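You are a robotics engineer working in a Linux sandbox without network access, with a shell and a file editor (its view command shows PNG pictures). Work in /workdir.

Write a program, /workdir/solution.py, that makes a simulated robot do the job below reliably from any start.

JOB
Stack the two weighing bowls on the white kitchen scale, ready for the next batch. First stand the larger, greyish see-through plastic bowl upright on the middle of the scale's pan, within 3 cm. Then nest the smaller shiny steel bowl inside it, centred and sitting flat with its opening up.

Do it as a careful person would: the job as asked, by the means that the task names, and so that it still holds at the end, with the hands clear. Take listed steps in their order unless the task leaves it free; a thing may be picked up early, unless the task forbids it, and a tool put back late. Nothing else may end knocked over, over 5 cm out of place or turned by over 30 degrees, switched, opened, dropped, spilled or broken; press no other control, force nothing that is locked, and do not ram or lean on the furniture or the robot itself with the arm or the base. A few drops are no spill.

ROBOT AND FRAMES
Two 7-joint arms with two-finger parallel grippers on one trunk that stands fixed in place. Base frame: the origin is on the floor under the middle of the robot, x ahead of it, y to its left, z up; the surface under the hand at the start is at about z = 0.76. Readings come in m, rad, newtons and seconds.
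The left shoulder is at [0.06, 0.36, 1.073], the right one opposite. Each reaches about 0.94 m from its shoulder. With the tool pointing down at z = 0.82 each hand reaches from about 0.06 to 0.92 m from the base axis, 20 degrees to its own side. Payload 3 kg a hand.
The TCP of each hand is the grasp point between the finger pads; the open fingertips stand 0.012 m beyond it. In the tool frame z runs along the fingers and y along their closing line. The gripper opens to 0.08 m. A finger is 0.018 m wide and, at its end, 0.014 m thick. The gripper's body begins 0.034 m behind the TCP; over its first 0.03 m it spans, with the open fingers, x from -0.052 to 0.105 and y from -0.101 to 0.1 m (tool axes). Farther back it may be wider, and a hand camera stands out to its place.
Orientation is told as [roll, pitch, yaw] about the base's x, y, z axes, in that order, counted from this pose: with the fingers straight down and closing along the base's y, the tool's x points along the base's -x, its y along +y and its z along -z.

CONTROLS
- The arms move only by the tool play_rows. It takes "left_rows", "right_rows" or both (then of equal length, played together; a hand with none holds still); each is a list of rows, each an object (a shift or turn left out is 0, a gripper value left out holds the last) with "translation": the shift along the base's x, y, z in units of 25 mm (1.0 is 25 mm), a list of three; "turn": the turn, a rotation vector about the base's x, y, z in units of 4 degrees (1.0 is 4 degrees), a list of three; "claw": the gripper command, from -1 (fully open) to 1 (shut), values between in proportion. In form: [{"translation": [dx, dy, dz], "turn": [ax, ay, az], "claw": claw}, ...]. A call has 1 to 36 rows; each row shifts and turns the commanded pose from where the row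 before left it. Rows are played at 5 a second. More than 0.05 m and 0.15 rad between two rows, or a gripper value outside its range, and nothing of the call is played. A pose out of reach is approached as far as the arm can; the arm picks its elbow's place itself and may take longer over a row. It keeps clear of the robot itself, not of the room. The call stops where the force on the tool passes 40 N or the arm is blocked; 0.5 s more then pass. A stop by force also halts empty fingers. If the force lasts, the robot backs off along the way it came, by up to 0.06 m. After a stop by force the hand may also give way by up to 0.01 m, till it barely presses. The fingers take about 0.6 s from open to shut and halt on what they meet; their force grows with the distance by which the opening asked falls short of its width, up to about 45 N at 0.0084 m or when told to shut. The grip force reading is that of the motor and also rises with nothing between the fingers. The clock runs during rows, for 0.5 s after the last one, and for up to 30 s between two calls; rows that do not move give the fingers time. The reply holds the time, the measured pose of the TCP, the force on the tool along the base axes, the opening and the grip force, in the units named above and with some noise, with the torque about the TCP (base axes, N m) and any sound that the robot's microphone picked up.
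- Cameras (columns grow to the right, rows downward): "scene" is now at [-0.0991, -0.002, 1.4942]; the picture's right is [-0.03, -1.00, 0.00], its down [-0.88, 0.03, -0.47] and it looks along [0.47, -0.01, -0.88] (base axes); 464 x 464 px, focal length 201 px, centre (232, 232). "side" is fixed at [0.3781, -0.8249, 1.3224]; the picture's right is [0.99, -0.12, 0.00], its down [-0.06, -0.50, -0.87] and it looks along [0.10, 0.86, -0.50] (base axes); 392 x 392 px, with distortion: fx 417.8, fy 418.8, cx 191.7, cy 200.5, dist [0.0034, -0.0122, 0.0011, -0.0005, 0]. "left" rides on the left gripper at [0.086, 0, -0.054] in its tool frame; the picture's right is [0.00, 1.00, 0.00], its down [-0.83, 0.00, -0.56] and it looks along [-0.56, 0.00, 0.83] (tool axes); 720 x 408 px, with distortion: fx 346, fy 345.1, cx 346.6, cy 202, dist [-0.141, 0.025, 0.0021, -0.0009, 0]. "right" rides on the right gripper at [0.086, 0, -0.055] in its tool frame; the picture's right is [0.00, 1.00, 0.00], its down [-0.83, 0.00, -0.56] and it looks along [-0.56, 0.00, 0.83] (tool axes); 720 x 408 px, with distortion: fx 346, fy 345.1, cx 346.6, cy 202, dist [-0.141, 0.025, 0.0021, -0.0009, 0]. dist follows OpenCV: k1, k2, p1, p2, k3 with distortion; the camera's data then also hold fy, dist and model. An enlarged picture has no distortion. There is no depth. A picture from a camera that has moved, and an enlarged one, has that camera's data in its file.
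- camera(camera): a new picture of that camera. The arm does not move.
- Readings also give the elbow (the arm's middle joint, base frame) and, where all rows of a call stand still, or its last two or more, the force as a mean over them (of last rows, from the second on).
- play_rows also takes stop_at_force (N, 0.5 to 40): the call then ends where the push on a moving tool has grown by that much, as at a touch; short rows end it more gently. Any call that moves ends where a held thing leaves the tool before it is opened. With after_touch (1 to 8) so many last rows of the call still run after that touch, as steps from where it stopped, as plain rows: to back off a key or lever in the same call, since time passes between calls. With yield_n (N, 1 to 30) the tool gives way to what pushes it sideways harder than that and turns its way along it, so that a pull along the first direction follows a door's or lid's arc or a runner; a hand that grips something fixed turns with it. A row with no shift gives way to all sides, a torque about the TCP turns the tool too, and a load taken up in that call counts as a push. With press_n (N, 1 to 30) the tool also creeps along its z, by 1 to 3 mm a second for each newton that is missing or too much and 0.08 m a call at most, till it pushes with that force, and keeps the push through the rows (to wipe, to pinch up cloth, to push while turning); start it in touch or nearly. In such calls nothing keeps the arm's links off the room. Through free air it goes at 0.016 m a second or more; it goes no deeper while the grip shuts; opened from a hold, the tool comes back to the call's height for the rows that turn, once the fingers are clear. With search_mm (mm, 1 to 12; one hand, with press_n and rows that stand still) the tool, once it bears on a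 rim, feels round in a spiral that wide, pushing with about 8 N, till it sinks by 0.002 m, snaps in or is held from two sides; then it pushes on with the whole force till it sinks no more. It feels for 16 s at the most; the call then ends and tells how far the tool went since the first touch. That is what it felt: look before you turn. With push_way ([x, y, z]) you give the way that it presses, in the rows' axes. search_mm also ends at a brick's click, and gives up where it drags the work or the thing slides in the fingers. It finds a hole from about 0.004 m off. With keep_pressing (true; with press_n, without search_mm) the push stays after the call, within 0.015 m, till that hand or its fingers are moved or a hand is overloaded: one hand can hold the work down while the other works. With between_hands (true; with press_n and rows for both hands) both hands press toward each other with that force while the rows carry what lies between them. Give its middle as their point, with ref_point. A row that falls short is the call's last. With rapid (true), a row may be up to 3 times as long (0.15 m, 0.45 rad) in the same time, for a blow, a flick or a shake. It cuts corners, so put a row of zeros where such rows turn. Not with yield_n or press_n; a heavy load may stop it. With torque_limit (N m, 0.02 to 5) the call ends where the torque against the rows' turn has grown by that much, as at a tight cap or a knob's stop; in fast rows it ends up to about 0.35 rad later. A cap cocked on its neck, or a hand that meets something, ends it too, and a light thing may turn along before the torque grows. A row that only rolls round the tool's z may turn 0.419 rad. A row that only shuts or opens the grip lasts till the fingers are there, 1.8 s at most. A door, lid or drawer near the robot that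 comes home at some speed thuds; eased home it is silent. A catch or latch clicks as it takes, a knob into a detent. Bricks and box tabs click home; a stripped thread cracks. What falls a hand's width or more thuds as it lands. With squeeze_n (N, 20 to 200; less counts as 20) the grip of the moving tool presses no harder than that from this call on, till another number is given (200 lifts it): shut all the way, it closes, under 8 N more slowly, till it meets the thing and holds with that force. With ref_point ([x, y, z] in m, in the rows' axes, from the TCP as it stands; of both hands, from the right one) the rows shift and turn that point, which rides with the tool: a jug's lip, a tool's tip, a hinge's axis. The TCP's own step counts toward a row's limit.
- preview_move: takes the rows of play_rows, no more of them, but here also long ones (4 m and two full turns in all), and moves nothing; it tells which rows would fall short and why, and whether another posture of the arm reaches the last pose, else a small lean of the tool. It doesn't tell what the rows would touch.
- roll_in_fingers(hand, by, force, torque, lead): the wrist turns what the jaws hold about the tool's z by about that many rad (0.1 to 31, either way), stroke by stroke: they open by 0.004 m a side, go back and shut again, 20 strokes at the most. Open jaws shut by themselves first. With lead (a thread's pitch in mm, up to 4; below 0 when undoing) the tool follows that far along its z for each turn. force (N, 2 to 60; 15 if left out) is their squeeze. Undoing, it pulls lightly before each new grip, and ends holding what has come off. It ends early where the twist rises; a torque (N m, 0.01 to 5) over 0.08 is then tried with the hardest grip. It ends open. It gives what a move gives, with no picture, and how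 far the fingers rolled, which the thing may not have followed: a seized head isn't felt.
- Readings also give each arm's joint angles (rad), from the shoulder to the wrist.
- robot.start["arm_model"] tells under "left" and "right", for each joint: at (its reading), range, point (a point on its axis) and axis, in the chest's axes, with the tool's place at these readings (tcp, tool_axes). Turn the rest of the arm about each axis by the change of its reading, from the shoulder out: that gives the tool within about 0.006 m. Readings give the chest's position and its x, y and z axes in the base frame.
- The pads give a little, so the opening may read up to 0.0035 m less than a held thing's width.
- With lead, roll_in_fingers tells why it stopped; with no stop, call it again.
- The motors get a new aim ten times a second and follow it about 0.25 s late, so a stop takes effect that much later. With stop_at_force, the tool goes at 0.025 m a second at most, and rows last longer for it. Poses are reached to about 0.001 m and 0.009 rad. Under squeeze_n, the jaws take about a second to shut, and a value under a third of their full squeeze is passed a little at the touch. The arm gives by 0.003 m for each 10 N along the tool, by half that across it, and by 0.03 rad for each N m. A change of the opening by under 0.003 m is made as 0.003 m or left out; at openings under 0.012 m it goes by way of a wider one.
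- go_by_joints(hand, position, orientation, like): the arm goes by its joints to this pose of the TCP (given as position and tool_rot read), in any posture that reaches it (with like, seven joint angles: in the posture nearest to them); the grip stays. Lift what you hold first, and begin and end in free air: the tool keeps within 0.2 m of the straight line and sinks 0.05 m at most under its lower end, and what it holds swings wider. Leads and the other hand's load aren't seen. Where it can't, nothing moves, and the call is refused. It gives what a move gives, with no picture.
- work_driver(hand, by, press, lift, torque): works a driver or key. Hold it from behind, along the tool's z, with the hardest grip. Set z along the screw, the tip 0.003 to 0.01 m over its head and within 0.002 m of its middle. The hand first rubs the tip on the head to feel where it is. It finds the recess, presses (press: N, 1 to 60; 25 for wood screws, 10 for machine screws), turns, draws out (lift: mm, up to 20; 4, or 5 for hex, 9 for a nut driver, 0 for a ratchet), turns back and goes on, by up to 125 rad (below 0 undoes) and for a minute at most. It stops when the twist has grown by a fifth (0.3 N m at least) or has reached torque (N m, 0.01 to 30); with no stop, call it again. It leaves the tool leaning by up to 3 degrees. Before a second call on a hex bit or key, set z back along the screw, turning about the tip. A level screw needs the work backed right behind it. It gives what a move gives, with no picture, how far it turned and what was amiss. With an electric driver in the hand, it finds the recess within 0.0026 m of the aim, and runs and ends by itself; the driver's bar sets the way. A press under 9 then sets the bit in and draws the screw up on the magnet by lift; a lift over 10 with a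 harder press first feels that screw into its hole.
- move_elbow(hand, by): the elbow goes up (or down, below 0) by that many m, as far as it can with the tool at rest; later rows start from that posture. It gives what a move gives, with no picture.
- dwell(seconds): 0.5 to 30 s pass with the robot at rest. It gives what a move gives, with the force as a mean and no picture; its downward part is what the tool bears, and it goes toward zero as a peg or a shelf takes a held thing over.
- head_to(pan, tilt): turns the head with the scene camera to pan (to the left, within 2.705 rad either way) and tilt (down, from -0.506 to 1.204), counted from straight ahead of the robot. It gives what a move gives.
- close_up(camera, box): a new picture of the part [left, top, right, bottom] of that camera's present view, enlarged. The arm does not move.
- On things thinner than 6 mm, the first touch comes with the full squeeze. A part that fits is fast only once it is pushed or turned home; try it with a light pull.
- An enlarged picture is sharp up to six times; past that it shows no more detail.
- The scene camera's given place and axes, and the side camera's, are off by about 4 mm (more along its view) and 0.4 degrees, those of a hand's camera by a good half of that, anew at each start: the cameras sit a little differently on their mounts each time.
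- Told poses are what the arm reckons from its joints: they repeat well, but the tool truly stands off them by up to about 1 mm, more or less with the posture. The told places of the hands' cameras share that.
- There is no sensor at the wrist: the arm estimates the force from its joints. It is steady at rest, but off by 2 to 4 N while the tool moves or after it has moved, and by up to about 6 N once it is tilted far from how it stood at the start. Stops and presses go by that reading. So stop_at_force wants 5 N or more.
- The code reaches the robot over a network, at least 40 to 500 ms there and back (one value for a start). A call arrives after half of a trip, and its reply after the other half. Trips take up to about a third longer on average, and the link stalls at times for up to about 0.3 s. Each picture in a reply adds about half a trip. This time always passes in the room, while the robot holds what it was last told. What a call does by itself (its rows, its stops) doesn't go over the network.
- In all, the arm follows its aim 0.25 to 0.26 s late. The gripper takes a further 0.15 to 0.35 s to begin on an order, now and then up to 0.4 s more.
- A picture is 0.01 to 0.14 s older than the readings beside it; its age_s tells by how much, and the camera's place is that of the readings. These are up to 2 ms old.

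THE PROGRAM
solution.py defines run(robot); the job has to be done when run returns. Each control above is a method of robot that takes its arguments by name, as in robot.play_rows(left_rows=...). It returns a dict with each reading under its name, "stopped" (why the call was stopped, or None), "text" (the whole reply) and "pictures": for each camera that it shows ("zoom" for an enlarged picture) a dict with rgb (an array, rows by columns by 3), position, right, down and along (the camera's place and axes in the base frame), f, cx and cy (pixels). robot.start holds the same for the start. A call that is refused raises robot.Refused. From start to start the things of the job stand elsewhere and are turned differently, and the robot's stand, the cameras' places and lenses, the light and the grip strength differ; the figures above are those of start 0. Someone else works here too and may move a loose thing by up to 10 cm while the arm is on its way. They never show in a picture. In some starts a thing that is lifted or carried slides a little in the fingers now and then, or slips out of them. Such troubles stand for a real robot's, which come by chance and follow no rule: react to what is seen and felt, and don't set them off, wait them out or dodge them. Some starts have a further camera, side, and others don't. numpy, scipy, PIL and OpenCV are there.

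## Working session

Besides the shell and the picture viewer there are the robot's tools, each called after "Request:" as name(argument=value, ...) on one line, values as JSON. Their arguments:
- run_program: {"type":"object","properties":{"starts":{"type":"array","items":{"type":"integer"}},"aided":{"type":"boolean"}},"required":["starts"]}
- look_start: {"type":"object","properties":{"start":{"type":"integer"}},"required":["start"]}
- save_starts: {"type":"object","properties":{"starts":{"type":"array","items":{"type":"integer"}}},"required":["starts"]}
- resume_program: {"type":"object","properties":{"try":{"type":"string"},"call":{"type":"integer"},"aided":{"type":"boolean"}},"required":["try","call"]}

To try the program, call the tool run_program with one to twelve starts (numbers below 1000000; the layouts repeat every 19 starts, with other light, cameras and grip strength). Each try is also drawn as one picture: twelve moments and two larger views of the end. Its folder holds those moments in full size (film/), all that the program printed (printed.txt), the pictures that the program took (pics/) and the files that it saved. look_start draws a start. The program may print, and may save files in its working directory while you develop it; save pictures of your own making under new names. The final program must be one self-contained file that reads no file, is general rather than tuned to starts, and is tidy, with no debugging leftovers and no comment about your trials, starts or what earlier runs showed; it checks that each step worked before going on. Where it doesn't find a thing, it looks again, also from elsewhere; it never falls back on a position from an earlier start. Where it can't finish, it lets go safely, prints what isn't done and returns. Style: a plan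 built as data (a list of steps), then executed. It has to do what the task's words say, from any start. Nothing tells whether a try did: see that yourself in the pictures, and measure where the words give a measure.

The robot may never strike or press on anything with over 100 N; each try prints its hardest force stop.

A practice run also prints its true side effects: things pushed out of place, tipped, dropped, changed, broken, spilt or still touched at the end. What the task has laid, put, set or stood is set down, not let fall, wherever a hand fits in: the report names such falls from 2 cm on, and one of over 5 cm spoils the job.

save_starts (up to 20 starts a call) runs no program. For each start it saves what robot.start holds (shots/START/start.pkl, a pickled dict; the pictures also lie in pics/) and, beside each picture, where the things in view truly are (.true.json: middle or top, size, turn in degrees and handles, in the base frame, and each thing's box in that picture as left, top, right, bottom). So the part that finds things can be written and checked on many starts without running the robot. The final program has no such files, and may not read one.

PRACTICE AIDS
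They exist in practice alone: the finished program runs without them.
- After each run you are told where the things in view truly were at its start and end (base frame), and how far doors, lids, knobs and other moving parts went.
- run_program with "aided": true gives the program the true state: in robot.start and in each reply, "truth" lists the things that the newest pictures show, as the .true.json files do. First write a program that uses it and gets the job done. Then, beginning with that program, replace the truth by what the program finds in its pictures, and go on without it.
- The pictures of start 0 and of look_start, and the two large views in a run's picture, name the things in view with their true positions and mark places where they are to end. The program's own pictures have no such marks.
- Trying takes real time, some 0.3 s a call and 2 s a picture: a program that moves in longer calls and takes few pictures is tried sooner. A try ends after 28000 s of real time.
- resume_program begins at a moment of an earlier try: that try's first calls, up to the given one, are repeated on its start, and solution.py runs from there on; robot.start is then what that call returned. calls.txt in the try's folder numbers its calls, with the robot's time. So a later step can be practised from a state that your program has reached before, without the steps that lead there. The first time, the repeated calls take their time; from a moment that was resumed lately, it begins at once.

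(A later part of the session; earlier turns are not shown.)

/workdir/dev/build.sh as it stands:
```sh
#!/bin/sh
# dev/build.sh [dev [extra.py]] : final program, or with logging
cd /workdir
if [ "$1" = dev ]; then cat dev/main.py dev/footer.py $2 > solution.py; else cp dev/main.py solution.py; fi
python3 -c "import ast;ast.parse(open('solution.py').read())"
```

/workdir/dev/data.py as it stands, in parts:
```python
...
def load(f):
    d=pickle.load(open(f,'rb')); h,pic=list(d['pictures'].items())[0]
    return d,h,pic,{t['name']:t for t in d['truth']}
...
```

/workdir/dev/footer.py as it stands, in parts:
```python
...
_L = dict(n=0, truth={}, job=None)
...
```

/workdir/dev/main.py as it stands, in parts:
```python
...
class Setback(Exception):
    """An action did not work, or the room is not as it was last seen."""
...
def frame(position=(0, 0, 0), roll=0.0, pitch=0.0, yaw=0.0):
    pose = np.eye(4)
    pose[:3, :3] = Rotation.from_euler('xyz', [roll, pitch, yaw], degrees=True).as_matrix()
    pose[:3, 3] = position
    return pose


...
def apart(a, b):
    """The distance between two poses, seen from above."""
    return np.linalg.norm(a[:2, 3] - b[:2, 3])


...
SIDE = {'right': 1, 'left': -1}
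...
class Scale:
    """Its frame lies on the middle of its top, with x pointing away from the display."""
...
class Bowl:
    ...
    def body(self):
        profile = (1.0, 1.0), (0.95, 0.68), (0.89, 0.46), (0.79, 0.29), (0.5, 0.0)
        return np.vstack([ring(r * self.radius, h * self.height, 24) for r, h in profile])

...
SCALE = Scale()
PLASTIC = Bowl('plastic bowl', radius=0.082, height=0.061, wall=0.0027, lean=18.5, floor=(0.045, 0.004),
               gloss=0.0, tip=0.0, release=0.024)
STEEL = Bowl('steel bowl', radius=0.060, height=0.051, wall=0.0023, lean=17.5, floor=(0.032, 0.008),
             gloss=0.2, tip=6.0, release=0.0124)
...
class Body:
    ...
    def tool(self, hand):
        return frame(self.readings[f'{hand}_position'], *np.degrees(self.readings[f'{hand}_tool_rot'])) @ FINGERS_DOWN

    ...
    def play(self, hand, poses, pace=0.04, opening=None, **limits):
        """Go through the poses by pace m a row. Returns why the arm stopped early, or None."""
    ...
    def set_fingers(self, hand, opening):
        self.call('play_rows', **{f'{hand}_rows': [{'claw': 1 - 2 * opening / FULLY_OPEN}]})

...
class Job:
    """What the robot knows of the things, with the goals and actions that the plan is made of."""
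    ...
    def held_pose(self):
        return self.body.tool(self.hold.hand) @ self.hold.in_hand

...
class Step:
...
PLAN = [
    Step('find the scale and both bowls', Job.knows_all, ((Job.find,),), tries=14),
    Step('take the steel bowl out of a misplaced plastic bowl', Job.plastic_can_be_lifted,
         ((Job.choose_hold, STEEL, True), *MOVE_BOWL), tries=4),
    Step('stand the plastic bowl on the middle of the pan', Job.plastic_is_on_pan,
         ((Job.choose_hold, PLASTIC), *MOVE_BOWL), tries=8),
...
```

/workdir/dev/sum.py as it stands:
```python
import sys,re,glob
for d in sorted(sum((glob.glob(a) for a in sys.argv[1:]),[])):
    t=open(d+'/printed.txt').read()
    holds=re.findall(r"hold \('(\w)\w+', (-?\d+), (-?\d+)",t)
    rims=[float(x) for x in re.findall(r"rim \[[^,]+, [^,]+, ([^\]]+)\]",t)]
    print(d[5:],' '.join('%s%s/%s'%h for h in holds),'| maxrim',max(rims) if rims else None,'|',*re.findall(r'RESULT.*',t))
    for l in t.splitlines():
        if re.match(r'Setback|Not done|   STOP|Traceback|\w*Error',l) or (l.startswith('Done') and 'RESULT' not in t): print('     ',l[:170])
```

Request:
run_program(starts=[13], aided=true)

```text
start 13: the program ran to its end; ended at 105 s after 63 calls; force stops 0; side effects: none; picture: runs/009_start13/film.png
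truly, at the start (base frame, m): plastic bowl middle [0.346, -0.164, 0.79], turned -141.0 degrees; kitchen scale pan top [0.668, -0.3, 0.778], turned -90.0 degrees; steel bowl middle [0.358, 0.287, 0.785], turned 126.0 degrees; punch lever middle [0.687, 0.2, 0.799], turned to -0.0 degrees (shut 0.0, open 22.0); label card middle [0.625, 0.085, 0.761], its own corners [[0.586, 0.111, 0.761], [0.615, 0.039, 0.76], [0.664, 0.059, 0.76], [0.634, 0.131, 0.761]], 100% lying open; sachet offcut middle [0.629, 0.172, 0.761], its own corners [[0.605, 0.179, 0.761], [0.615, 0.151, 0.761], [0.652, 0.164, 0.761], [0.642, 0.193, 0.761]], 100% lying open; label card middle [0.55, 0.105, 0.761], its own corners [[0.533, 0.148, 0.76], [0.516, 0.072, 0.76], [0.567, 0.061, 0.76], [0.584, 0.138, 0.76]], 100% lying open; hole punch middle [0.69, 0.2, 0.77], turned -90.0 degrees; label card middle [0.63, -0.01, 0.762], its own corners [[0.608, 0.031, 0.76], [0.6, -0.046, 0.76], [0.652, -0.051, 0.76], [0.66, 0.026, 0.76]], 100% lying open; spice jar middle [0.81, 0.208, 1.38], turned -90.0 degrees; label card middle [0.55, 0.005, 0.761], its own corners [[0.515, 0.036, 0.76], [0.534, -0.039, 0.76], [0.585, -0.026, 0.76], [0.566, 0.049, 0.76]], 100% lying open; folded label card middle [0.55, 0.24, 0.765], its own corners [[0.539, 0.279, 0.774], [0.545, 0.201, 0.774], [0.541, 0.201, 0.761], [0.536, 0.278, 0.761]], 62% lying open; kitchen scale tare button middle [0.564, -0.355, 0.779], slid to -0.0 (shut 0.0, open 0.002); stapler arm middle [0.671, 0.33, 0.8], turned to -0.0 degrees (shut 0.0, open 4.0); spice jar middle [0.81, 0.271, 1.38], turned -90.0 degrees; staple magazine middle [0.671, 0.33, 0.785], turned to -0.0 degrees (shut 0.0, open 7.0)
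truly, at the end (base frame, m): plastic bowl middle [0.664, -0.303, 0.808], turned -155.0 degrees; kitchen scale pan top [0.668, -0.3, 0.778], turned -90.0 degrees; steel bowl middle [0.665, -0.301, 0.81], turned 107.0 degrees; sachet strip middle [0.555, 0.582, 0.761], its own corners [[0.557, 0.703, 0.761], [0.527, 0.7, 0.761], [0.552, 0.462, 0.762], [0.582, 0.465, 0.761]], 100% lying open; sachet strip middle [0.575, 0.533, 0.764], its own corners [[0.607, 0.649, 0.761], [0.577, 0.654, 0.764], [0.544, 0.417, 0.761], [0.574, 0.412, 0.761]], 100% lying open; sachet strip middle [0.589, 0.551, 0.763], its own corners [[0.567, 0.67, 0.762], [0.538, 0.661, 0.763], [0.611, 0.433, 0.762], [0.64, 0.442, 0.762]], 100% lying open; sachet strip middle [0.611, 0.572, 0.761], its own corners [[0.68, 0.671, 0.761], [0.654, 0.685, 0.761], [0.541, 0.473, 0.761], [0.568, 0.459, 0.761]], 100% lying open; sachet strip middle [0.623, 0.603, 0.763], its own corners [[0.708, 0.689, 0.761], [0.684, 0.707, 0.761], [0.537, 0.518, 0.761], [0.561, 0.499, 0.763]], 100% lying open; sachet strip middle [0.624, 0.576, 0.763], its own corners [[0.548, 0.67, 0.762], [0.527, 0.649, 0.762], [0.699, 0.482, 0.762], [0.72, 0.504, 0.761]], 100% lying open; flat pouch middle [0.59, 0.745, 0.76], its own corners [[0.53, 0.773, 0.76], [0.53, 0.718, 0.76], [0.65, 0.717, 0.76], [0.65, 0.772, 0.76]], 100% lying open; sachet strip middle [0.622, 0.522, 0.762], its own corners [[0.713, 0.601, 0.762], [0.691, 0.621, 0.762], [0.531, 0.443, 0.761], [0.553, 0.423, 0.761]], 100% lying open; sachet strip middle [0.639, 0.594, 0.762], its own corners [[0.633, 0.715, 0.762], [0.604, 0.709, 0.762], [0.645, 0.474, 0.761], [0.675, 0.479, 0.763]], 100% lying open; sachet strip middle [0.629, 0.541, 0.761], its own corners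 [[0.578, 0.651, 0.761], [0.553, 0.635, 0.761], [0.68, 0.432, 0.762], [0.705, 0.448, 0.762]], 100% lying open; sachet strip middle [0.637, 0.513, 0.765], its own corners [[0.58, 0.619, 0.767], [0.556, 0.601, 0.765], [0.696, 0.407, 0.761], [0.72, 0.425, 0.761]], 100% lying open; sachet strip middle [0.652, 0.536, 0.763], its own corners [[0.699, 0.646, 0.762], [0.671, 0.655, 0.762], [0.605, 0.425, 0.761], [0.634, 0.417, 0.761]], 100% lying open; flat pouch middle [0.59, 0.815, 0.76], its own corners [[0.528, 0.838, 0.76], [0.532, 0.784, 0.76], [0.652, 0.792, 0.76], [0.648, 0.847, 0.76]], 100% lying open
truly, parts that move: punch lever turns from 0 (shut) to 22 (open) degrees: -0 at the start, -0 to -0 on the way, -0 at the end; kitchen scale tare button slides from 0 (shut) to 2 (open) mm: -0 at the start, -0 to -0 on the way, -0 at the end; stapler arm turns from 0 (shut) to 4 (open) degrees: -0 at the start, -0 to -0 on the way, -0 at the end; staple magazine turns from 0 (shut) to 7 (open) degrees: -0 at the start, -0 to -0 on the way, -0 at the end; punch pins slides from 0 (shut) to 8 (open) mm: -0 at the start, -0 to -0 on the way, -0 at the end
```

```bash
cd /workdir && cut -c1-220 runs/009_start13/printed.txt | grep -v '^ *$'
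```

```text
Step: find the scale and both bowls.
  pic 01_find_x t 8.7
    spot scale [0.646, -0.289, 0.783] tilt 0.0  ['0.88/0.58/0.57/0.55 s1.00', 'mark0.66', 'mark0.24']
    spot plastic bowl [0.35, -0.158, 0.761] tilt 0.0 err [4.0, 6.0, 1.0] true tilt 0 ['0.85/0.63/0.48/0.46 s1.00', '0.86/0.86 s1.00']
    spot steel bowl None ['0.47 s1.00', '0.46 s1.00']
  pic 02_find_x t 14.0
    spot steel bowl [0.356, 0.292, 0.762] tilt 0.0 err [-2.0, 5.0, 3.0] true tilt 0 ['0.84/0.84 s1.00', '0.84/0.84 s1.00']
  pic 03_inspect_x t 17.9
    spot scale [0.642, -0.301, 0.786] tilt 0.0 err [-8.0, -1.0, 8.0] true tilt 0 ['0.91/0.62/0.50/0.54 s1.00']
Step: stand the plastic bowl on the middle of the pan.
    hold ('right', 0, -20, [0.66, -0.301, 0.778])
  pic 04_approach_p t 21.2
    spot plastic bowl [0.341, -0.166, 0.764] tilt 0.0 err [-5.0, -2.0, 5.0] true tilt 0 ['0.81/0.81/0.48/0.35 s0.84', '0.81/0.81 s0.84']
  pic 05_approach_p t 24.0
    spot plastic bowl [0.357, -0.099, 0.764] tilt 0.0 err [-9.0, -13.0, 5.0] true tilt 0 ['0.77/0.76/0.37/0.37 s0.73', '0.77/0.77 s0.71']
Setback: the plastic bowl has been moved.
Step: find the scale and both bowls.
  pic 06_find_p t 29.6
    spot plastic bowl [0.36, -0.089, 0.764] tilt 0.0 err [-6.0, -3.0, 5.0] true tilt 0 ['0.82/0.47/0.46/0.41 s1.00', '0.83/0.83 s1.00']
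Step: stand the plastic bowl on the middle of the pan.
    hold ('right', 0, -20, [0.66, -0.301, 0.778])
  pic 07_approach_p t 33.2
    spot plastic bowl [0.361, -0.089, 0.765] tilt 0.0 err [-5.0, -3.0, 5.0] true tilt 0 ['0.81/0.81/0.39/0.36 s0.96', '0.82/0.81 s0.96']
  pic 08_approach_p t 36.2
    spot plastic bowl [0.361, -0.088, 0.764] tilt 0.0 err [-5.0, -2.0, 4.0] true tilt 0 ['0.74/0.74/0.40/0.34 s0.84', '0.74/0.74 s0.84']
  pic 09_grasp_p t 42.6
    held [0.354, -0.09, 0.79] tilt 3.7 err [-5.0, -1.0, 0.0] true tilt 4 rim [0.4, -2.0, -8.5] w 0.0027 Fz 0.5 ['0.58/0.74/0.75 s0.37'] mount [-0.0, -1.3, 3.8]
  pic 10_carry_p t 45.7
    held [0.468, -0.169, 0.8] tilt 0.3 err [-4.0, 4.0, 1.0] true tilt 0 rim [0.2, -0.2, -8.3] w 0.0027 Fz -0.3 ['0.79/0.80/0.75 s0.37'] mount [-0.0, 0.8, 4.5]
  pic 11_carry_p t 49.7
    held [0.66, -0.3, 0.801] tilt 0.5 err [-4.0, 3.0, 1.0] true tilt 0 rim [0.1, -0.1, -8.6] w 0.0027 Fz 0.8 ['0.82/0.82/0.82 s0.37'] mount [-0.0, 0.8, 4.5]
    scale-over 0.83 seen 0.57 err [-6.0, 2.0, 2.0] true tilt 0
  pic 12_set_down_p t 52.8
    held [0.66, -0.3, 0.779] tilt 0.4 err [-4.0, 3.0, 0.0] true tilt 0 rim [0.8, -0.6, -7.7] w 0.0027 Fz 5.3 ['0.80/0.80/0.82 s0.36'] mount [-0.0, 0.8, 4.5]
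  pic 13_inspect_p t 60.3
    spot plastic bowl [0.657, -0.303, 0.78] tilt 0.0 err [-7.0, 0.0, 2.0] true tilt 0 ['0.80/0.79/0.80/0.40 s1.00', '0.80/0.80 s1.00']
    spot scale [0.642, -0.3, 0.782] tilt 0.0 err [-8.0, 0.0, 4.0] true tilt 0 ['0.91/0.60/0.58/0.54 s0.49']
Step: nest the steel bowl in the plastic bowl, centred and flat.
    hold ('right', 0, -20, [0.657, -0.303, 0.785])
  pic 14_approach_s t 66.7
    spot steel bowl [0.351, 0.287, 0.76] tilt 0.0 err [-7.0, -0.0, 1.0] true tilt 0 ['0.82/0.82/0.34/0.80 s1.00', '0.82/0.82 s1.00']
  pic 15_approach_s t 69.5
    spot steel bowl [0.352, 0.288, 0.76] tilt 0.0 err [-6.0, 1.0, 1.0] true tilt 0 ['0.79/0.35 s0.85', '0.79/0.79 s0.85']
  pic 16_grasp_s t 76.3
    held [0.35, 0.289, 0.79] tilt 1.1 err [-6.0, 0.0, -1.0] true tilt 1 rim [0.3, -1.0, -6.5] w 0.0027 Fz -0.1 ['0.79/0.79/0.78 s0.64'] mount [-0.0, 0.7, 4.8]
  pic 17_carry_s t 82.0
    held [0.551, -0.098, 0.801] tilt 0.1 err [-4.0, 4.0, -0.0] true tilt 0 rim [-0.2, -0.8, -7.0] w 0.0027 Fz 0.2 ['0.71/0.69/0.69 s0.65'] mount [-0.0, 1.7, 5.1]
  pic 18_carry_s t 86.3
    held [0.657, -0.302, 0.855] tilt 0.3 err [-4.0, 3.0, -1.0] true tilt 0 rim [-0.1, -0.3, -6.8] w 0.0027 Fz -0.2 ['0.73/0.72/0.72 s0.64'] mount [-0.0, 1.7, 5.1]
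    spot plastic bowl [0.66, -0.3, 0.778] tilt 0.0 err [-4.0, 3.0, 0.0] true tilt 0 ['0.71/0.43/0.35/0.36 s0.48', '0.71/0.71 s0.48']
  pic 19_set_down_s t 89.7
    held [0.661, -0.299, 0.803] tilt 5.7 err [-3.0, 4.0, -0.0] true tilt 6 rim [0.4, 0.4, -6.4] w 0.0027 Fz 1.4 ['0.75/0.75/0.74 s0.64'] mount [-0.0, 1.7, 5.1]
  pic 20_set_down_s t 92.4
    held [0.661, -0.3, 0.788] tilt 6.1 err [-3.0, 4.0, -1.0] true tilt 6 rim [-0.4, 0.6, -6.3] w 0.0027 Fz 0.7 ['0.76/0.75/0.75 s0.65'] mount [-0.0, 1.7, 5.1]
  pic 21_inspect_s t 98.8
    spot plastic bowl [0.658, -0.302, 0.779] tilt 0.0 err [-6.0, 1.0, 1.0] true tilt 0 ['0.81/0.45/0.81/0.39 s1.00', '0.79/0.79 s1.00']
    spot steel bowl [0.659, -0.3, 0.784] tilt 0.0 err [-6.0, 1.0, -0.0] true tilt 0 ['0.79/0.52/0.47/0.46 s1.00', '0.79/0.78 s1.00']
    spot scale [0.642, -0.299, 0.781] tilt 0.0 err [-8.0, 1.0, 3.0] true tilt 0 ['0.91/0.61/0.55/0.59 s0.49']
Done: the plastic bowl stands 4 mm from the pan's middle, the steel bowl 3 mm from its centre.
RESULT pan [-4.0, -3.0, 30.0] steel [1.0, 2.0, 2.0] tilts 0 0 t 104.7
```

```bash
cd /workdir && ls shots | tr '\n' ' ' && python3 - <<'E'
import pickle,glob
m={}
for s in range(19):
    try: d=pickle.load(open(f'shots/{s}/start.pkl','rb')); m[s]=d['left_position']
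    except Exception as e: print(s,e)
open('dev/starts.py','w').write('_STARTS = %r\n'%m)
E
cat > dev/inject_body.py <<'E'
_FAULT = dict(_CASES)
_inj_init = Job.__init__
def _inj(self, robot):
    _inj_init(self, robot)
    s = min(_STARTS, key=lambda k: np.linalg.norm(np.subtract(_STARTS[k], robot.start['left_position'])))
    _L['fault'] = _FAULT.get(s); print('FAULT', s, _L['fault'])
Job.__init__ = _inj
def _take(name):
    if _L['fault'] == name: _L['fault'] = None; print('INJECT', name); return True
_sd, _ca = Job.set_down, Job.carry
def _set_down(self):
    h = self.hold
    if h.bowl is STEEL and _take('steel_off'): h.goal = frame((0.011, 0.004, 0.002)) @ h.goal
    if h.bowl is PLASTIC and _take('plastic_off'): h.goal = frame((0.005, 0.02, 0)) @ h.goal
    if h.bowl is STEEL and _take('steel_drop'):
        self.body.play(h.hand, [frame((0.012, -SIDE[h.hand] * 0.018, -0.01)) @ self.body.tool(h.hand)]); self.body.set_fingers(h.hand, 0.02); self.body.set_fingers(h.hand, 0.02)
        h.in_hand = None; raise Setback('injected drop')
    if h.bowl is STEEL and _take('steel_drop_rim'):
        self.body.play(h.hand, [frame((-0.05, 0.0, -0.008)) @ self.body.tool(h.hand)]); self.body.set_fingers(h.hand, 0.02); self.body.set_fingers(h.hand, 0.02)
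        h.in_hand = None; raise Setback('injected drop')
    if h.bowl is PLASTIC and _take('plastic_drop_edge'):
        self.body.play(h.hand, [frame((0.0, 0.075, 0.0)) @ self.body.tool(h.hand)]); self.body.set_fingers(h.hand, 0.02); self.body.set_fingers(h.hand, 0.02)
        h.in_hand = None; raise Setback('injected drop')
    if h.bowl is PLASTIC and _L['fault'] == 'both_off': h.goal = frame((0.0, 0.03, 0)) @ h.goal; _L['pan'] = SCALE.pan; Scale.pan = frame((0.018, 0.03, 0))
    _sd(self)
    if h.bowl is STEEL and _take('both_off'): Scale.pan = _L['pan']
_cs = Job.check_slide
def _check_slide(self):
    h = self.hold
    if apart(self.held_pose(), h.origin) > 0.05:
        if h.bowl is STEEL and _take('slide_mid'): raise Setback('injected slide')
        if h.bowl is STEEL and _take('steel_drop_mid') or h.bowl is PLASTIC and _take('plastic_drop_mid'):
            self.body.set_fingers(h.hand, 0.02); self.body.set_fingers(h.hand, 0.02); h.in_hand = None; raise Setback('injected drop')
    _cs(self)
Job.check_slide = _check_slide
_ph2 = Job.plan_hold
def _plan_hold(self, bowl, goal):
    if bowl is STEEL and _take('relay'): return None
    return _ph2(self, bowl, goal)
Job.plan_hold = _plan_hold
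PLAN[:] = [Step(s.text, s.goal, tuple((_set_down,) if a[0] is _sd else a for a in s.actions), s.tries) for s in PLAN]
E
cat > dev/inject.sh <<'E'
#!/bin/sh
cd /workdir; (cat dev/starts.py; echo "_CASES = $1"; cat dev/inject_body.py) > /tmp/inject.py; dev/build.sh dev /tmp/inject.py
E
chmod +x dev/inject.sh; dev/inject.sh "{1:'steel_off',16:'plastic_off',7:'both_off',18:'slide_mid'}"
```

```text
0 1 10 11 12 13 14 15 16 17 18 2 3 4 5 6 7 8 9 
```

Request:
run_program(starts=[1,16,7,18], aided=true)

```text
start 1: the program ran to its end; ended at 115 s after 72 calls; force stops 0; side effects: none; picture: runs/010_start1/film.png
truly, at the start (base frame, m): plastic bowl middle [0.359, 0.001, 0.79], turned 175.0 degrees; kitchen scale pan top [0.668, -0.2, 0.778], turned -90.0 degrees; steel bowl middle [0.436, 0.464, 0.785], turned 174.0 degrees; punch lever middle [0.687, 0.3, 0.799], turned to -0.0 degrees (shut 0.0, open 22.0); stapler arm middle [0.671, 0.43, 0.8], turned to -0.0 degrees (shut 0.0, open 4.0); hole punch middle [0.69, 0.3, 0.77], turned -90.0 degrees; sachet offcut middle [0.629, 0.272, 0.761], its own corners [[0.605, 0.279, 0.761], [0.615, 0.251, 0.761], [0.653, 0.264, 0.761], [0.642, 0.292, 0.761]], 100% lying open; staple magazine middle [0.671, 0.43, 0.785], turned to -0.0 degrees (shut 0.0, open 7.0); folded label card middle [0.55, 0.34, 0.765], its own corners [[0.54, 0.378, 0.774], [0.545, 0.301, 0.774], [0.541, 0.3, 0.761], [0.536, 0.378, 0.761]], 62% lying open; label card middle [0.625, 0.185, 0.761], its own corners [[0.586, 0.211, 0.761], [0.616, 0.139, 0.76], [0.664, 0.158, 0.76], [0.635, 0.231, 0.761]], 100% lying open; stapler middle [0.67, 0.43, 0.775], turned 180.0 degrees; label card middle [0.55, 0.205, 0.761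], its own corners [[0.533, 0.248, 0.76], [0.517, 0.172, 0.76], [0.567, 0.161, 0.76], [0.584, 0.237, 0.76]], 100% lying open; folded label card middle [0.551, 0.448, 0.765], its own corners [[0.538, 0.485, 0.774], [0.549, 0.408, 0.774], [0.545, 0.407, 0.762], [0.534, 0.485, 0.762]], 61% lying open; staple box middle [0.8, 0.36, 0.767], turned -100.0 degrees; label card middle [0.55, 0.105, 0.761], its own corners [[0.515, 0.136, 0.76], [0.534, 0.061, 0.76], [0.585, 0.073, 0.76], [0.566, 0.149, 0.76]], 100% lying open; kitchen scale middle [0.65, -0.2, 0.769], turned -90.0 degrees
truly, at the end (base frame, m): plastic bowl middle [0.665, -0.201, 0.808], turned 156.0 degrees; kitchen scale pan top [0.668, -0.2, 0.778], turned -90.0 degrees; steel bowl middle [0.665, -0.2, 0.81], turned -164.0 degrees; sachet strip middle [0.555, 0.682, 0.761], its own corners [[0.557, 0.803, 0.761], [0.527, 0.8, 0.761], [0.552, 0.561, 0.762], [0.582, 0.565, 0.761]], 100% lying open; sachet strip middle [0.576, 0.633, 0.764], its own corners [[0.607, 0.749, 0.761], [0.578, 0.753, 0.764], [0.544, 0.516, 0.761], [0.574, 0.512, 0.761]], 100% lying open; sachet strip middle [0.59, 0.651, 0.763], its own corners [[0.567, 0.77, 0.762], [0.538, 0.76, 0.763], [0.611, 0.533, 0.762], [0.64, 0.541, 0.762]], 100% lying open; sachet strip middle [0.611, 0.672, 0.761], its own corners [[0.681, 0.771, 0.761], [0.654, 0.785, 0.761], [0.542, 0.573, 0.761], [0.568, 0.559, 0.761]], 100% lying open; sachet strip middle [0.622, 0.622, 0.762], its own corners [[0.714, 0.701, 0.762], [0.691, 0.721, 0.762], [0.531, 0.543, 0.761], [0.553, 0.523, 0.761]], 100% lying open; folded label card middle [0.551, 0.448, 0.765], its own corners [[0.538, 0.485, 0.774], [0.549, 0.408, 0.774], [0.545, 0.407, 0.762], [0.534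, 0.485, 0.762]], 61% lying open; sachet strip middle [0.624, 0.676, 0.763], its own corners [[0.549, 0.77, 0.762], [0.528, 0.749, 0.762], [0.7, 0.582, 0.762], [0.721, 0.604, 0.761]], 100% lying open; sachet strip middle [0.629, 0.641, 0.761], its own corners [[0.579, 0.751, 0.761], [0.553, 0.735, 0.761], [0.68, 0.531, 0.762], [0.706, 0.547, 0.762]], 100% lying open; sachet strip middle [0.638, 0.613, 0.765], its own corners [[0.58, 0.719, 0.767], [0.556, 0.701, 0.765], [0.696, 0.507, 0.761], [0.72, 0.525, 0.761]], 100% lying open; sachet strip middle [0.623, 0.703, 0.763], its own corners [[0.708, 0.788, 0.761], [0.685, 0.807, 0.761], [0.538, 0.618, 0.761], [0.561, 0.599, 0.763]], 100% lying open; sachet strip middle [0.64, 0.694, 0.762], its own corners [[0.634, 0.814, 0.762], [0.604, 0.809, 0.762], [0.646, 0.573, 0.761], [0.675, 0.578, 0.763]], 100% lying open; sachet strip middle [0.652, 0.636, 0.763], its own corners [[0.7, 0.746, 0.762], [0.671, 0.755, 0.762], [0.605, 0.525, 0.761], [0.634, 0.517, 0.761]], 100% lying open; flat pouch middle [0.59, 0.845, 0.76], its own corners [[0.53, 0.872, 0.76], [0.53, 0.817, 0.76], [0.65, 0.817, 0.76], [0.65, 0.872, 0.76]], 100% lying open
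truly, parts that move: punch lever turns from 0 (shut) to 22 (open) degrees: -0 at the start, -0 to -0 on the way, -0 at the end; stapler arm turns from 0 (shut) to 4 (open) degrees: -0 at the start, -0 to -0 on the way, -0 at the end; staple magazine turns from 0 (shut) to 7 (open) degrees: -0 at the start, -0 to -0 on the way, -0 at the end; kitchen scale tare button slides from 0 (shut) to 2 (open) mm: -0 at the start, -0 to -0 on the way, -0 at the end; punch pins slides from 0 (shut) to 8 (open) mm: -0 at the start, -0 to -0 on the way, -0 at the end

start 16: the program ran to its end; ended at 173 s after 85 calls; force stops 0; side effects: none; picture: runs/010_start16/film.png
truly, at the start (base frame, m): plastic bowl middle [0.409, -0.042, 0.79], turned -45.0 degrees; kitchen scale pan top [0.718, -0.25, 0.778], turned -90.0 degrees; steel bowl middle [0.364, 0.318, 0.785], turned -178.0 degrees; punch lever middle [0.737, 0.25, 0.799], turned to -0.0 degrees (shut 0.0, open 22.0); punch pins middle [0.731, 0.25, 0.795], slid to -0.0 (shut 0.0, open 0.008); folded label card middle [0.6, 0.29, 0.765], its own corners [[0.59, 0.328, 0.774], [0.595, 0.251, 0.774], [0.591, 0.25, 0.761], [0.586, 0.328, 0.761]], 62% lying open; marker pen middle [0.61, -0.12, 0.769], turned -172.0 degrees; label card middle [0.6, 0.155, 0.761], its own corners [[0.583, 0.198, 0.76], [0.567, 0.122, 0.76], [0.617, 0.111, 0.76], [0.634, 0.187, 0.76]], 100% lying open; sachet offcut middle [0.679, 0.221, 0.761], its own corners [[0.655, 0.229, 0.761], [0.665, 0.201, 0.761], [0.703, 0.214, 0.761], [0.692, 0.242, 0.761]], 100% lying open; kitchen scale tare button middle [0.614, -0.305, 0.779], slid to -0.0 (shut 0.0, open 0.002); label card middle [0.675, 0.135, 0.761], its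 own corners [[0.636, 0.161, 0.761], [0.666, 0.089, 0.76], [0.714, 0.108, 0.76], [0.685, 0.181, 0.761]], 100% lying open; hole punch middle [0.74, 0.25, 0.77], turned -90.0 degrees; stapler arm middle [0.721, 0.38, 0.8], turned to -0.0 degrees (shut 0.0, open 4.0); label card middle [0.605, -0.038, 0.762], its own corners [[0.594, 0.007, 0.76], [0.567, -0.066, 0.76], [0.616, -0.084, 0.76], [0.643, -0.011, 0.76]], 100% lying open; staple magazine middle [0.721, 0.38, 0.785], turned to -0.0 degrees (shut 0.0, open 7.0); label card middle [0.6, 0.055, 0.761], its own corners [[0.565, 0.086, 0.76], [0.584, 0.011, 0.76], [0.635, 0.023, 0.76], [0.616, 0.099, 0.76]], 100% lying open
truly, at the end (base frame, m): plastic bowl middle [0.716, -0.25, 0.808], turned -71.0 degrees; kitchen scale pan top [0.718, -0.25, 0.778], turned -90.0 degrees; steel bowl middle [0.717, -0.248, 0.81], turned 157.0 degrees; sachet strip middle [0.605, 0.632, 0.761], its own corners [[0.607, 0.753, 0.761], [0.577, 0.75, 0.761], [0.602, 0.511, 0.762], [0.632, 0.514, 0.761]], 100% lying open; sachet strip middle [0.625, 0.583, 0.764], its own corners [[0.657, 0.699, 0.761], [0.627, 0.703, 0.764], [0.594, 0.466, 0.761], [0.624, 0.462, 0.761]], 100% lying open; sachet strip middle [0.64, 0.601, 0.763], its own corners [[0.617, 0.72, 0.762], [0.588, 0.71, 0.763], [0.661, 0.483, 0.762], [0.69, 0.491, 0.762]], 100% lying open; sachet strip middle [0.661, 0.622, 0.761], its own corners [[0.731, 0.721, 0.761], [0.704, 0.735, 0.761], [0.592, 0.523, 0.761], [0.618, 0.509, 0.761]], 100% lying open; sachet strip middle [0.674, 0.626, 0.763], its own corners [[0.599, 0.72, 0.762], [0.578, 0.699, 0.762], [0.75, 0.532, 0.762], [0.77, 0.554, 0.761]], 100% lying open; sachet strip middle [0.673, 0.653, 0.763], its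 own corners [[0.758, 0.738, 0.761], [0.735, 0.757, 0.761], [0.588, 0.568, 0.761], [0.611, 0.549, 0.763]], 100% lying open; sachet strip middle [0.672, 0.572, 0.762], its own corners [[0.763, 0.651, 0.762], [0.741, 0.671, 0.762], [0.581, 0.493, 0.761], [0.603, 0.473, 0.761]], 100% lying open; sachet strip middle [0.679, 0.591, 0.761], its own corners [[0.629, 0.701, 0.761], [0.603, 0.685, 0.761], [0.73, 0.481, 0.762], [0.756, 0.497, 0.762]], 100% lying open; sachet strip middle [0.688, 0.563, 0.765], its own corners [[0.63, 0.668, 0.767], [0.606, 0.651, 0.765], [0.746, 0.457, 0.761], [0.77, 0.475, 0.761]], 100% lying open; sachet strip middle [0.69, 0.644, 0.762], its own corners [[0.684, 0.764, 0.762], [0.654, 0.759, 0.762], [0.696, 0.523, 0.761], [0.725, 0.528, 0.763]], 100% lying open; folded label card middle [0.601, 0.398, 0.765], its own corners [[0.588, 0.435, 0.774], [0.599, 0.358, 0.774], [0.595, 0.357, 0.762], [0.584, 0.434, 0.762]], 61% lying open; flat pouch middle [0.64, 0.795, 0.76], its own corners [[0.58, 0.822, 0.76], [0.58, 0.767, 0.76], [0.7, 0.767, 0.76], [0.7, 0.822, 0.76]], 100% lying open; sachet strip middle [0.702, 0.586, 0.763], its own corners [[0.75, 0.696, 0.762], [0.721, 0.704, 0.762], [0.655, 0.475, 0.761], [0.684, 0.467, 0.761]], 100% lying open
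truly, parts that move: punch lever turns from 0 (shut) to 22 (open) degrees: -0 at the start, -0 to -0 on the way, -0 at the end; punch pins slides from 0 (shut) to 8 (open) mm: -0 at the start, -0 to -0 on the way, -0 at the end; kitchen scale tare button slides from 0 (shut) to 2 (open) mm: -0 at the start, -0 to -0 on the way, -0 at the end; stapler arm turns from 0 (shut) to 4 (open) degrees: -0 at the start, -0 to -0 on the way, -0 at the end; staple magazine turns from 0 (shut) to 7 (open) degrees: -0 at the start, -0 to -0 on the way, -0 at the end

start 7: the program ran to its end; ended at 93 s after 53 calls; force stops 0; side effects: none; picture: runs/010_start7/film.png
truly, at the start (base frame, m): plastic bowl middle [0.438, -0.061, 0.79], turned 77.0 degrees; kitchen scale pan top [0.768, -0.35, 0.778], turned -90.0 degrees; steel bowl middle [0.436, 0.201, 0.785], turned 72.0 degrees; folded label card middle [0.65, 0.19, 0.765], its own corners [[0.639, 0.229, 0.774], [0.645, 0.151, 0.774], [0.641, 0.151, 0.761], [0.636, 0.228, 0.761]], 62% lying open; label card middle [0.65, 0.055, 0.761], its own corners [[0.633, 0.098, 0.76], [0.616, 0.022, 0.76], [0.667, 0.011, 0.76], [0.684, 0.088, 0.76]], 100% lying open; kitchen scale tare button middle [0.664, -0.405, 0.779], slid to -0.0 (shut 0.0, open 0.002); marker pen middle [0.66, -0.22, 0.769], turned -172.0 degrees; folded label card middle [0.651, 0.298, 0.765], its own corners [[0.638, 0.335, 0.774], [0.649, 0.258, 0.774], [0.645, 0.258, 0.762], [0.634, 0.335, 0.762]], 61% lying open; sachet offcut middle [0.729, 0.122, 0.761], its own corners [[0.705, 0.129, 0.761], [0.715, 0.101, 0.761], [0.752, 0.114, 0.761], [0.742, 0.143, 0.761]], 100% lying open; label card middle [0.65, -0.045, 0.761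], its own corners [[0.615, -0.014, 0.76], [0.634, -0.089, 0.76], [0.685, -0.076, 0.76], [0.666, -0.001, 0.76]], 100% lying open; punch pins middle [0.781, 0.15, 0.795], slid to -0.0 (shut 0.0, open 0.008); punch lever middle [0.787, 0.15, 0.799], turned to -0.0 degrees (shut 0.0, open 22.0); label card middle [0.725, 0.035, 0.761], its own corners [[0.686, 0.061, 0.761], [0.715, -0.011, 0.76], [0.764, 0.009, 0.76], [0.734, 0.081, 0.761]], 100% lying open; kitchen scale middle [0.75, -0.35, 0.769], turned -90.0 degrees; stapler arm middle [0.771, 0.28, 0.8], turned to -0.0 degrees (shut 0.0, open 4.0); label card middle [0.655, -0.138, 0.762], its own corners [[0.644, -0.093, 0.76], [0.617, -0.166, 0.76], [0.666, -0.183, 0.76], [0.693, -0.11, 0.76]], 100% lying open
truly, at the end (base frame, m): plastic bowl middle [0.764, -0.326, 0.808], turned 55.0 degrees; kitchen scale pan top [0.768, -0.35, 0.778], turned -90.0 degrees; steel bowl middle [0.767, -0.324, 0.81], turned 52.0 degrees; sachet strip middle [0.655, 0.532, 0.761], its own corners [[0.657, 0.653, 0.761], [0.627, 0.65, 0.761], [0.652, 0.412, 0.762], [0.682, 0.415, 0.761]], 100% lying open; flat pouch middle [0.69, 0.695, 0.76], its own corners [[0.63, 0.723, 0.76], [0.63, 0.668, 0.76], [0.75, 0.667, 0.76], [0.75, 0.722, 0.76]], 100% lying open; sachet strip middle [0.675, 0.483, 0.764], its own corners [[0.707, 0.599, 0.761], [0.677, 0.604, 0.764], [0.644, 0.367, 0.761], [0.674, 0.362, 0.761]], 100% lying open; sachet strip middle [0.689, 0.501, 0.763], its own corners [[0.667, 0.62, 0.762], [0.638, 0.611, 0.763], [0.711, 0.383, 0.762], [0.74, 0.392, 0.762]], 100% lying open; flat pouch middle [0.69, 0.765, 0.76], its own corners [[0.628, 0.788, 0.76], [0.632, 0.734, 0.76], [0.752, 0.742, 0.76], [0.748,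 0.797, 0.76]], 100% lying open; kitchen scale tare button middle [0.664, -0.405, 0.779], slid to -0.0 (shut 0.0, open 0.002); sachet strip middle [0.711, 0.522, 0.761], its own corners [[0.78, 0.621, 0.761], [0.754, 0.635, 0.761], [0.641, 0.423, 0.761], [0.668, 0.409, 0.761]], 100% lying open
truly, parts that move: kitchen scale tare button slides from 0 (shut) to 2 (open) mm: -0 at the start, -0 to -0 on the way, -0 at the end; punch pins slides from 0 (shut) to 8 (open) mm: -0 at the start, -0 to -0 on the way, -0 at the end; punch lever turns from 0 (shut) to 22 (open) degrees: -0 at the start, -0 to -0 on the way, -0 at the end; stapler arm turns from 0 (shut) to 4 (open) degrees: -0 at the start, -0 to -0 on the way, -0 at the end; staple magazine turns from 0 (shut) to 7 (open) degrees: -0 at the start, -0 to -0 on the way, -0 at the end

start 18: the program ran to its end; ended at 131 s after 74 calls; force stops 0; side effects: none; picture: runs/010_start18/film.png
truly, at the start (base frame, m): plastic bowl middle [0.323, -0.037, 0.79], turned -2.0 degrees; kitchen scale pan top [0.668, -0.25, 0.778], turned -90.0 degrees; steel bowl middle [0.452, 0.455, 0.785], turned 96.0 degrees; folded label card middle [0.55, 0.29, 0.765], its own corners [[0.539, 0.329, 0.774], [0.545, 0.251, 0.774], [0.541, 0.251, 0.761], [0.536, 0.328, 0.761]], 62% lying open; punch lever middle [0.687, 0.25, 0.799], turned to -0.0 degrees (shut 0.0, open 22.0); sachet offcut middle [0.629, 0.222, 0.761], its own corners [[0.605, 0.229, 0.761], [0.615, 0.201, 0.761], [0.652, 0.214, 0.761], [0.642, 0.243, 0.761]], 100% lying open; label card middle [0.55, 0.155, 0.761], its own corners [[0.533, 0.198, 0.76], [0.516, 0.122, 0.76], [0.567, 0.111, 0.76], [0.584, 0.188, 0.76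]], 100% lying open; stapler arm middle [0.671, 0.38, 0.8], turned to -0.0 degrees (shut 0.0, open 4.0); folded label card middle [0.551, 0.398, 0.765], its own corners [[0.538, 0.435, 0.774], [0.549, 0.358, 0.774], [0.545, 0.358, 0.762], [0.534, 0.435, 0.762]], 61% lying open; staple magazine middle [0.671, 0.38, 0.785], turned to -0.0 degrees (shut 0.0, open 7.0); hole punch middle [0.69, 0.25, 0.77], turned -90.0 degrees; label card middle [0.625, 0.135, 0.761], its own corners [[0.586, 0.161, 0.761], [0.615, 0.089, 0.76], [0.664, 0.109, 0.76], [0.634, 0.181, 0.761]], 100% lying open; stapler middle [0.67, 0.38, 0.775], turned -180.0 degrees; kitchen scale middle [0.65, -0.25, 0.769], turned -90.0 degrees; label card middle [0.55, 0.055, 0.761], its own corners [[0.515, 0.086, 0.76], [0.534, 0.011, 0.76], [0.585, 0.024, 0.76], [0.566, 0.099, 0.76]], 100% lying open; marker pen middle [0.56, -0.12, 0.769], turned -172.0 degrees
truly, at the end (base frame, m): plastic bowl middle [0.665, -0.253, 0.808], turned -21.0 degrees; kitchen scale pan top [0.668, -0.25, 0.778], turned -90.0 degrees; steel bowl middle [0.666, -0.256, 0.81], turned 121.0 degrees; sachet strip middle [0.555, 0.632, 0.761], its own corners [[0.557, 0.753, 0.761], [0.527, 0.75, 0.761], [0.552, 0.512, 0.762], [0.582, 0.515, 0.761]], 100% lying open; sachet strip middle [0.575, 0.583, 0.764], its own corners [[0.607, 0.699, 0.761], [0.577, 0.704, 0.764], [0.544, 0.467, 0.761], [0.574, 0.462, 0.761]], 100% lying open; sachet strip middle [0.589, 0.601, 0.763], its own corners [[0.567, 0.72, 0.762], [0.538, 0.711, 0.763], [0.611, 0.483, 0.762], [0.64, 0.492, 0.762]], 100% lying open; sachet strip middle [0.611, 0.622, 0.761], its own corners [[0.68, 0.721, 0.761], [0.654, 0.735, 0.761], [0.541, 0.523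, 0.761], [0.568, 0.509, 0.761]], 100% lying open; sachet strip middle [0.624, 0.626, 0.763], its own corners [[0.548, 0.72, 0.762], [0.527, 0.699, 0.762], [0.699, 0.532, 0.762], [0.72, 0.554, 0.761]], 100% lying open; sachet strip middle [0.623, 0.653, 0.763], its own corners [[0.708, 0.739, 0.761], [0.684, 0.757, 0.761], [0.537, 0.568, 0.761], [0.561, 0.549, 0.763]], 100% lying open; sachet strip middle [0.622, 0.572, 0.762], its own corners [[0.713, 0.651, 0.762], [0.691, 0.671, 0.762], [0.531, 0.493, 0.761], [0.553, 0.473, 0.761]], 100% lying open; sachet strip middle [0.629, 0.591, 0.761], its own corners [[0.578, 0.701, 0.761], [0.553, 0.685, 0.761], [0.68, 0.482, 0.762], [0.705, 0.498, 0.762]], 100% lying open; sachet strip middle [0.637, 0.563, 0.765], its own corners [[0.58, 0.669, 0.767], [0.556, 0.651, 0.765], [0.696, 0.457, 0.761], [0.72, 0.475, 0.761]], 100% lying open; sachet strip middle [0.639, 0.644, 0.762], its own corners [[0.633, 0.765, 0.762], [0.604, 0.759, 0.762], [0.645, 0.524, 0.761], [0.675, 0.529, 0.763]], 100% lying open; sachet strip middle [0.652, 0.586, 0.763], its own corners [[0.699, 0.696, 0.762], [0.671, 0.705, 0.762], [0.605, 0.475, 0.761], [0.634, 0.467, 0.761]], 100% lying open; flat pouch middle [0.59, 0.795, 0.76], its own corners [[0.53, 0.823, 0.76], [0.53, 0.768, 0.76], [0.65, 0.767, 0.76], [0.65, 0.822, 0.76]], 100% lying open; folded label card middle [0.551, 0.398, 0.765], its own corners [[0.538, 0.435, 0.774], [0.549, 0.358, 0.774], [0.545, 0.358, 0.762], [0.534, 0.435, 0.762]], 61% lying open
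truly, parts that move: punch lever turns from 0 (shut) to 22 (open) degrees: -0 at the start, -0 to -0 on the way, -0 at the end; stapler arm turns from 0 (shut) to 4 (open) degrees: -0 at the start, -0 to -0 on the way, -0 at the end; staple magazine turns from 0 (shut) to 7 (open) degrees: -0 at the start, -0 to -0 on the way, -0 at the end; kitchen scale tare button slides from 0 (shut) to 2 (open) mm: -0 at the start, -0 to -0 on the way, -0 at the end; punch pins slides from 0 (shut) to 8 (open) mm: -0 at the start, -0 to -0 on the way, -0 at the end
```

```bash
cd /workdir && python3 dev/sum.py 'runs/010_*'; grep -A22 INJECT runs/010_start1/printed.txt | grep -v ' pic ' | cut -c1-170; grep -A45 INJECT runs/010_start16/printed.txt | grep -v ' pic ' | cut -c1-150
```

```text
010_start1 r0/-20 l0/-20 r-60/-20 | maxrim -2.1 | RESULT pan [-3.0, -1.0, 30.0] steel [0.0, 1.0, 2.0] tilts 0 0 t 114.8
010_start16 r0/-20 r0/-20 r0/-20 r0/-20 | maxrim -5.1 | RESULT pan [-2.0, 0.0, 30.0] steel [1.0, 2.0, 2.0] tilts 0 0 t 173.0
         STOP stopped in row 6 (right hand): the held thing left the tool; the commanded pose is now the measured one [0.416, 0.169, 0.844] F [0.6, 0.4, -0.8] w 0.0
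      Setback: the steel bowl slipped out of the fingers.
010_start18 r0/-20 l0/-20 l0/-20 | maxrim -6.0 | RESULT pan [-3.0, -3.0, 30.0] steel [1.0, -3.0, 2.0] tilts 0 0 t 130.5
      Setback: injected slide.
         STOP stopped in row 11 (left hand): the force on the tool changed by as much as was asked; the commanded pose now lies on the [0.452, 0.508, 0.804] F [0.5, 0.6, 2.5] w
010_start7 r0/-20 r0/-20 | maxrim -5.8 | RESULT pan [-4.0, 24.0, 30.0] steel [3.0, 2.0, 2.0] tilts 0 0 t 92.7
INJECT steel_off
    held [0.674, -0.198, 0.805] tilt 6.0 err [-2.0, -3.0, -1.0] true tilt 6 rim [0.3, -0.4, -6.5] w 0.0038 Fz 1.2 ['0.73/0.72/0.73 s0.66'] mount [-0.0, -1.4, 3.2]
    held [0.673, -0.199, 0.79] tilt 5.9 err [-2.0, -2.0, -1.0] true tilt 6 rim [-0.4, 0.0, -6.3] w 0.0038 Fz 1.3 ['0.78/0.78/0.78 s0.67'] mount [-0.0, -1.4, 3.2]
    spot plastic bowl [0.663, -0.199, 0.78] tilt 0.0 err [-2.0, 2.0, 3.0] true tilt 0 ['0.80/0.51/0.50/0.80 s1.00', '0.81/0.81 s1.00']
    spot steel bowl [0.676, -0.199, 0.785] tilt 0.0 err [-1.0, 1.0, 0.0] true tilt 0 ['0.76/0.44/0.50/0.76 s1.00', '0.77/0.78 s1.00']
    spot scale [0.647, -0.199, 0.781] tilt 0.0 err [-3.0, 1.0, 3.0] true tilt 0 ['0.91/0.61/0.60/0.52 s0.50']
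Step: nest the steel bowl in the plastic bowl, centred and flat.
    hold ('right', -60, -20, [0.663, -0.199, 0.785])
    spot steel bowl [0.678, -0.199, 0.785] tilt 0.0 err [1.0, 1.0, 0.0] true tilt 0 ['0.77/0.49/0.43/0.38 s1.00', '0.78/0.77 s1.00']
    spot steel bowl [0.677, -0.199, 0.784] tilt 0.0 err [0.0, 1.0, -0.0] true tilt 0 ['0.76/0.34/0.63/0.28 s0.83', '0.76/0.76 s0.83']
    held [0.678, -0.198, 0.797] tilt 0.5 err [1.0, 2.0, 1.0] true tilt 0 rim [0.3, 0.6, -3.2] w 0.0026 Fz -1.0 ['0.73/0.73/0.73 s0.66'] mount [-0.0, 1.3, -3.3]
    held [0.665, -0.199, 0.788] tilt 5.2 err [1.0, 1.0, 0.0] true tilt 5 rim [-0.3, 0.4, -2.1] w 0.0026 Fz -0.3 ['0.77/0.76/0.76 s0.66'] mount [-0.0, 0.7, -3.5]
    spot plastic bowl [0.662, -0.199, 0.781] tilt 0.0 err [-3.0, 2.0, 3.0] true tilt 0 ['0.81/0.47/0.38/0.30 s1.00', '0.81/0.81 s1.00']
    spot steel bowl [0.662, -0.199, 0.787] tilt 0.0 err [-3.0, 1.0, 2.0] true tilt 0 ['0.78/0.48/0.49/0.41 s1.00', '0.79/0.79 s1.00']
    spot scale [0.646, -0.2, 0.782] tilt 0.0 err [-4.0, 0.0, 4.0] true tilt 0 ['0.90/0.61/0.54/0.59 s0.49']
INJECT plastic_off
    held [0.72, -0.231, 0.778] tilt 0.4 err [-0.0, 1.0, -1.0] true tilt 0 rim [-0.2, -0.8, -5.2] w 0.0028 Fz -0.8 ['0.75/0.76/0.75 s0.53'] mount [0.0,
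    spot plastic bowl [0.718, -0.231, 0.78] tilt 0.0 err [-2.0, 1.0, 2.0] true tilt 0 ['0.78/0.77/0.77/0.29 s1.00', '0.78/0.78 s1.00']
    spot scale [0.696, -0.249, 0.781] tilt 0.0 err [-4.0, 1.0, 3.0] true tilt 0 ['0.91/0.64/0.63/0.58 s0.54']
Step: stand the plastic bowl on the middle of the pan.
    hold ('right', 0, -20, [0.714, -0.249, 0.778])
    spot plastic bowl [0.72, -0.232, 0.778] tilt 0.0 err [0.0, 0.0, 1.0] true tilt 0 ['0.72/0.36/0.72/0.41 s0.99', '0.72/0.72 s0.98']
    spot plastic bowl [0.719, -0.232, 0.778] tilt 0.0 err [-1.0, 0.0, 1.0] true tilt 0 ['0.69/0.42/0.42/0.31 s0.85', '0.69/0.69 s0.85']
    held [0.722, -0.232, 0.789] tilt 0.6 err [-0.0, 0.0, 0.0] true tilt 1 rim [-0.1, -0.8, -8.0] w 0.0039 Fz 0.0 ['0.73/0.72/0.71 s0.54'] mount [0.0, 
    held [0.715, -0.248, 0.778] tilt 0.3 err [-1.0, 2.0, -1.0] true tilt 0 rim [-0.3, 0.6, -7.5] w 0.0039 Fz 0.3 ['0.72/0.72/0.67 s0.54'] mount [0.0, 
    spot plastic bowl [0.713, -0.249, 0.779] tilt 0.0 err [-3.0, 1.0, 1.0] true tilt 0 ['0.81/0.79/0.81/0.40 s1.00', '0.80/0.80 s1.00']
    spot scale [0.696, -0.248, 0.78] tilt 0.0 err [-4.0, 2.0, 2.0] true tilt 0 ['0.91/0.61/0.67/0.58 s0.50']
Step: nest the steel bowl in the plastic bowl, centred and flat.
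    hold ('right', 0, -20, [0.713, -0.249, 0.785])
    spot steel bowl [0.363, 0.319, 0.76] tilt 0.0 err [-1.0, 1.0, 0.0] true tilt 0 ['0.82/0.82/0.36 s1.00', '0.82/0.82 s1.00']
    spot steel bowl [0.363, 0.32, 0.76] tilt 0.0 err [-1.0, 2.0, 0.0] true tilt 0 ['0.79/0.79/0.35/0.34 s0.85', '0.79/0.78 s0.85']
    held [0.364, 0.321, 0.791] tilt 1.2 err [-1.0, 1.0, -0.0] true tilt 1 rim [0.1, 0.0, -7.8] w 0.0028 Fz -2.5 ['0.79/0.79/0.80 s0.65'] mount [-0.0, 
   STOP stopped in row 6 (right hand): the held thing left the tool; the commanded pose is now the measured one [0.416, 0.169, 0.844] F [0.6, 0.4, -0.
Setback: the steel bowl slipped out of the fingers.
Step: find the scale and both bowls.
    spot steel bowl [0.398, 0.265, 0.761] tilt 0.0 err [-2.0, 0.0, 2.0] true tilt 0 ['0.83/0.42/0.53 s0.82', '0.83/0.83 s0.82']
Step: nest the steel bowl in the plastic bowl, centred and flat.
    hold ('right', 0, -20, [0.713, -0.249, 0.785])
    spot steel bowl [0.398, 0.266, 0.76] tilt 0.0 err [-2.0, 1.0, 1.0] true tilt 0 ['0.82/0.82/0.41/0.33 s1.00', '0.82/0.82 s1.00']
    spot steel bowl [0.398, 0.266, 0.76] tilt 0.0 err [-2.0, 1.0, 1.0] true tilt 0 ['0.79/0.79/0.32/0.34 s0.84', '0.80/0.79 s0.84']
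    held [0.397, 0.268, 0.79] tilt 1.7 err [-1.0, 2.0, -0.0] true tilt 1 rim [0.2, 0.2, -7.5] w 0.0028 Fz -3.3 ['0.79/0.79/0.79 s0.65'] mount [0.0, 3.
    held [0.591, -0.052, 0.802] tilt 0.4 err [-2.0, 2.0, 0.0] true tilt 0 rim [0.2, -0.2, -9.4] w 0.0028 Fz -0.1 ['0.72/0.72/0.72 s0.67'] mount [-0.0,
    held [0.714, -0.249, 0.854] tilt 0.6 err [-0.0, 2.0, -1.0] true tilt 0 rim [0.4, -0.5, -7.4] w 0.0028 Fz -1.9 ['0.74/0.74/0.73 s0.65'] mount [-0.0
    spot plastic bowl [0.715, -0.248, 0.778] tilt 0.0 err [-1.0, 2.0, 0.0] true tilt 0 ['0.71/0.70/0.29/0.33 s0.47', '0.71/0.71 s0.47']
```

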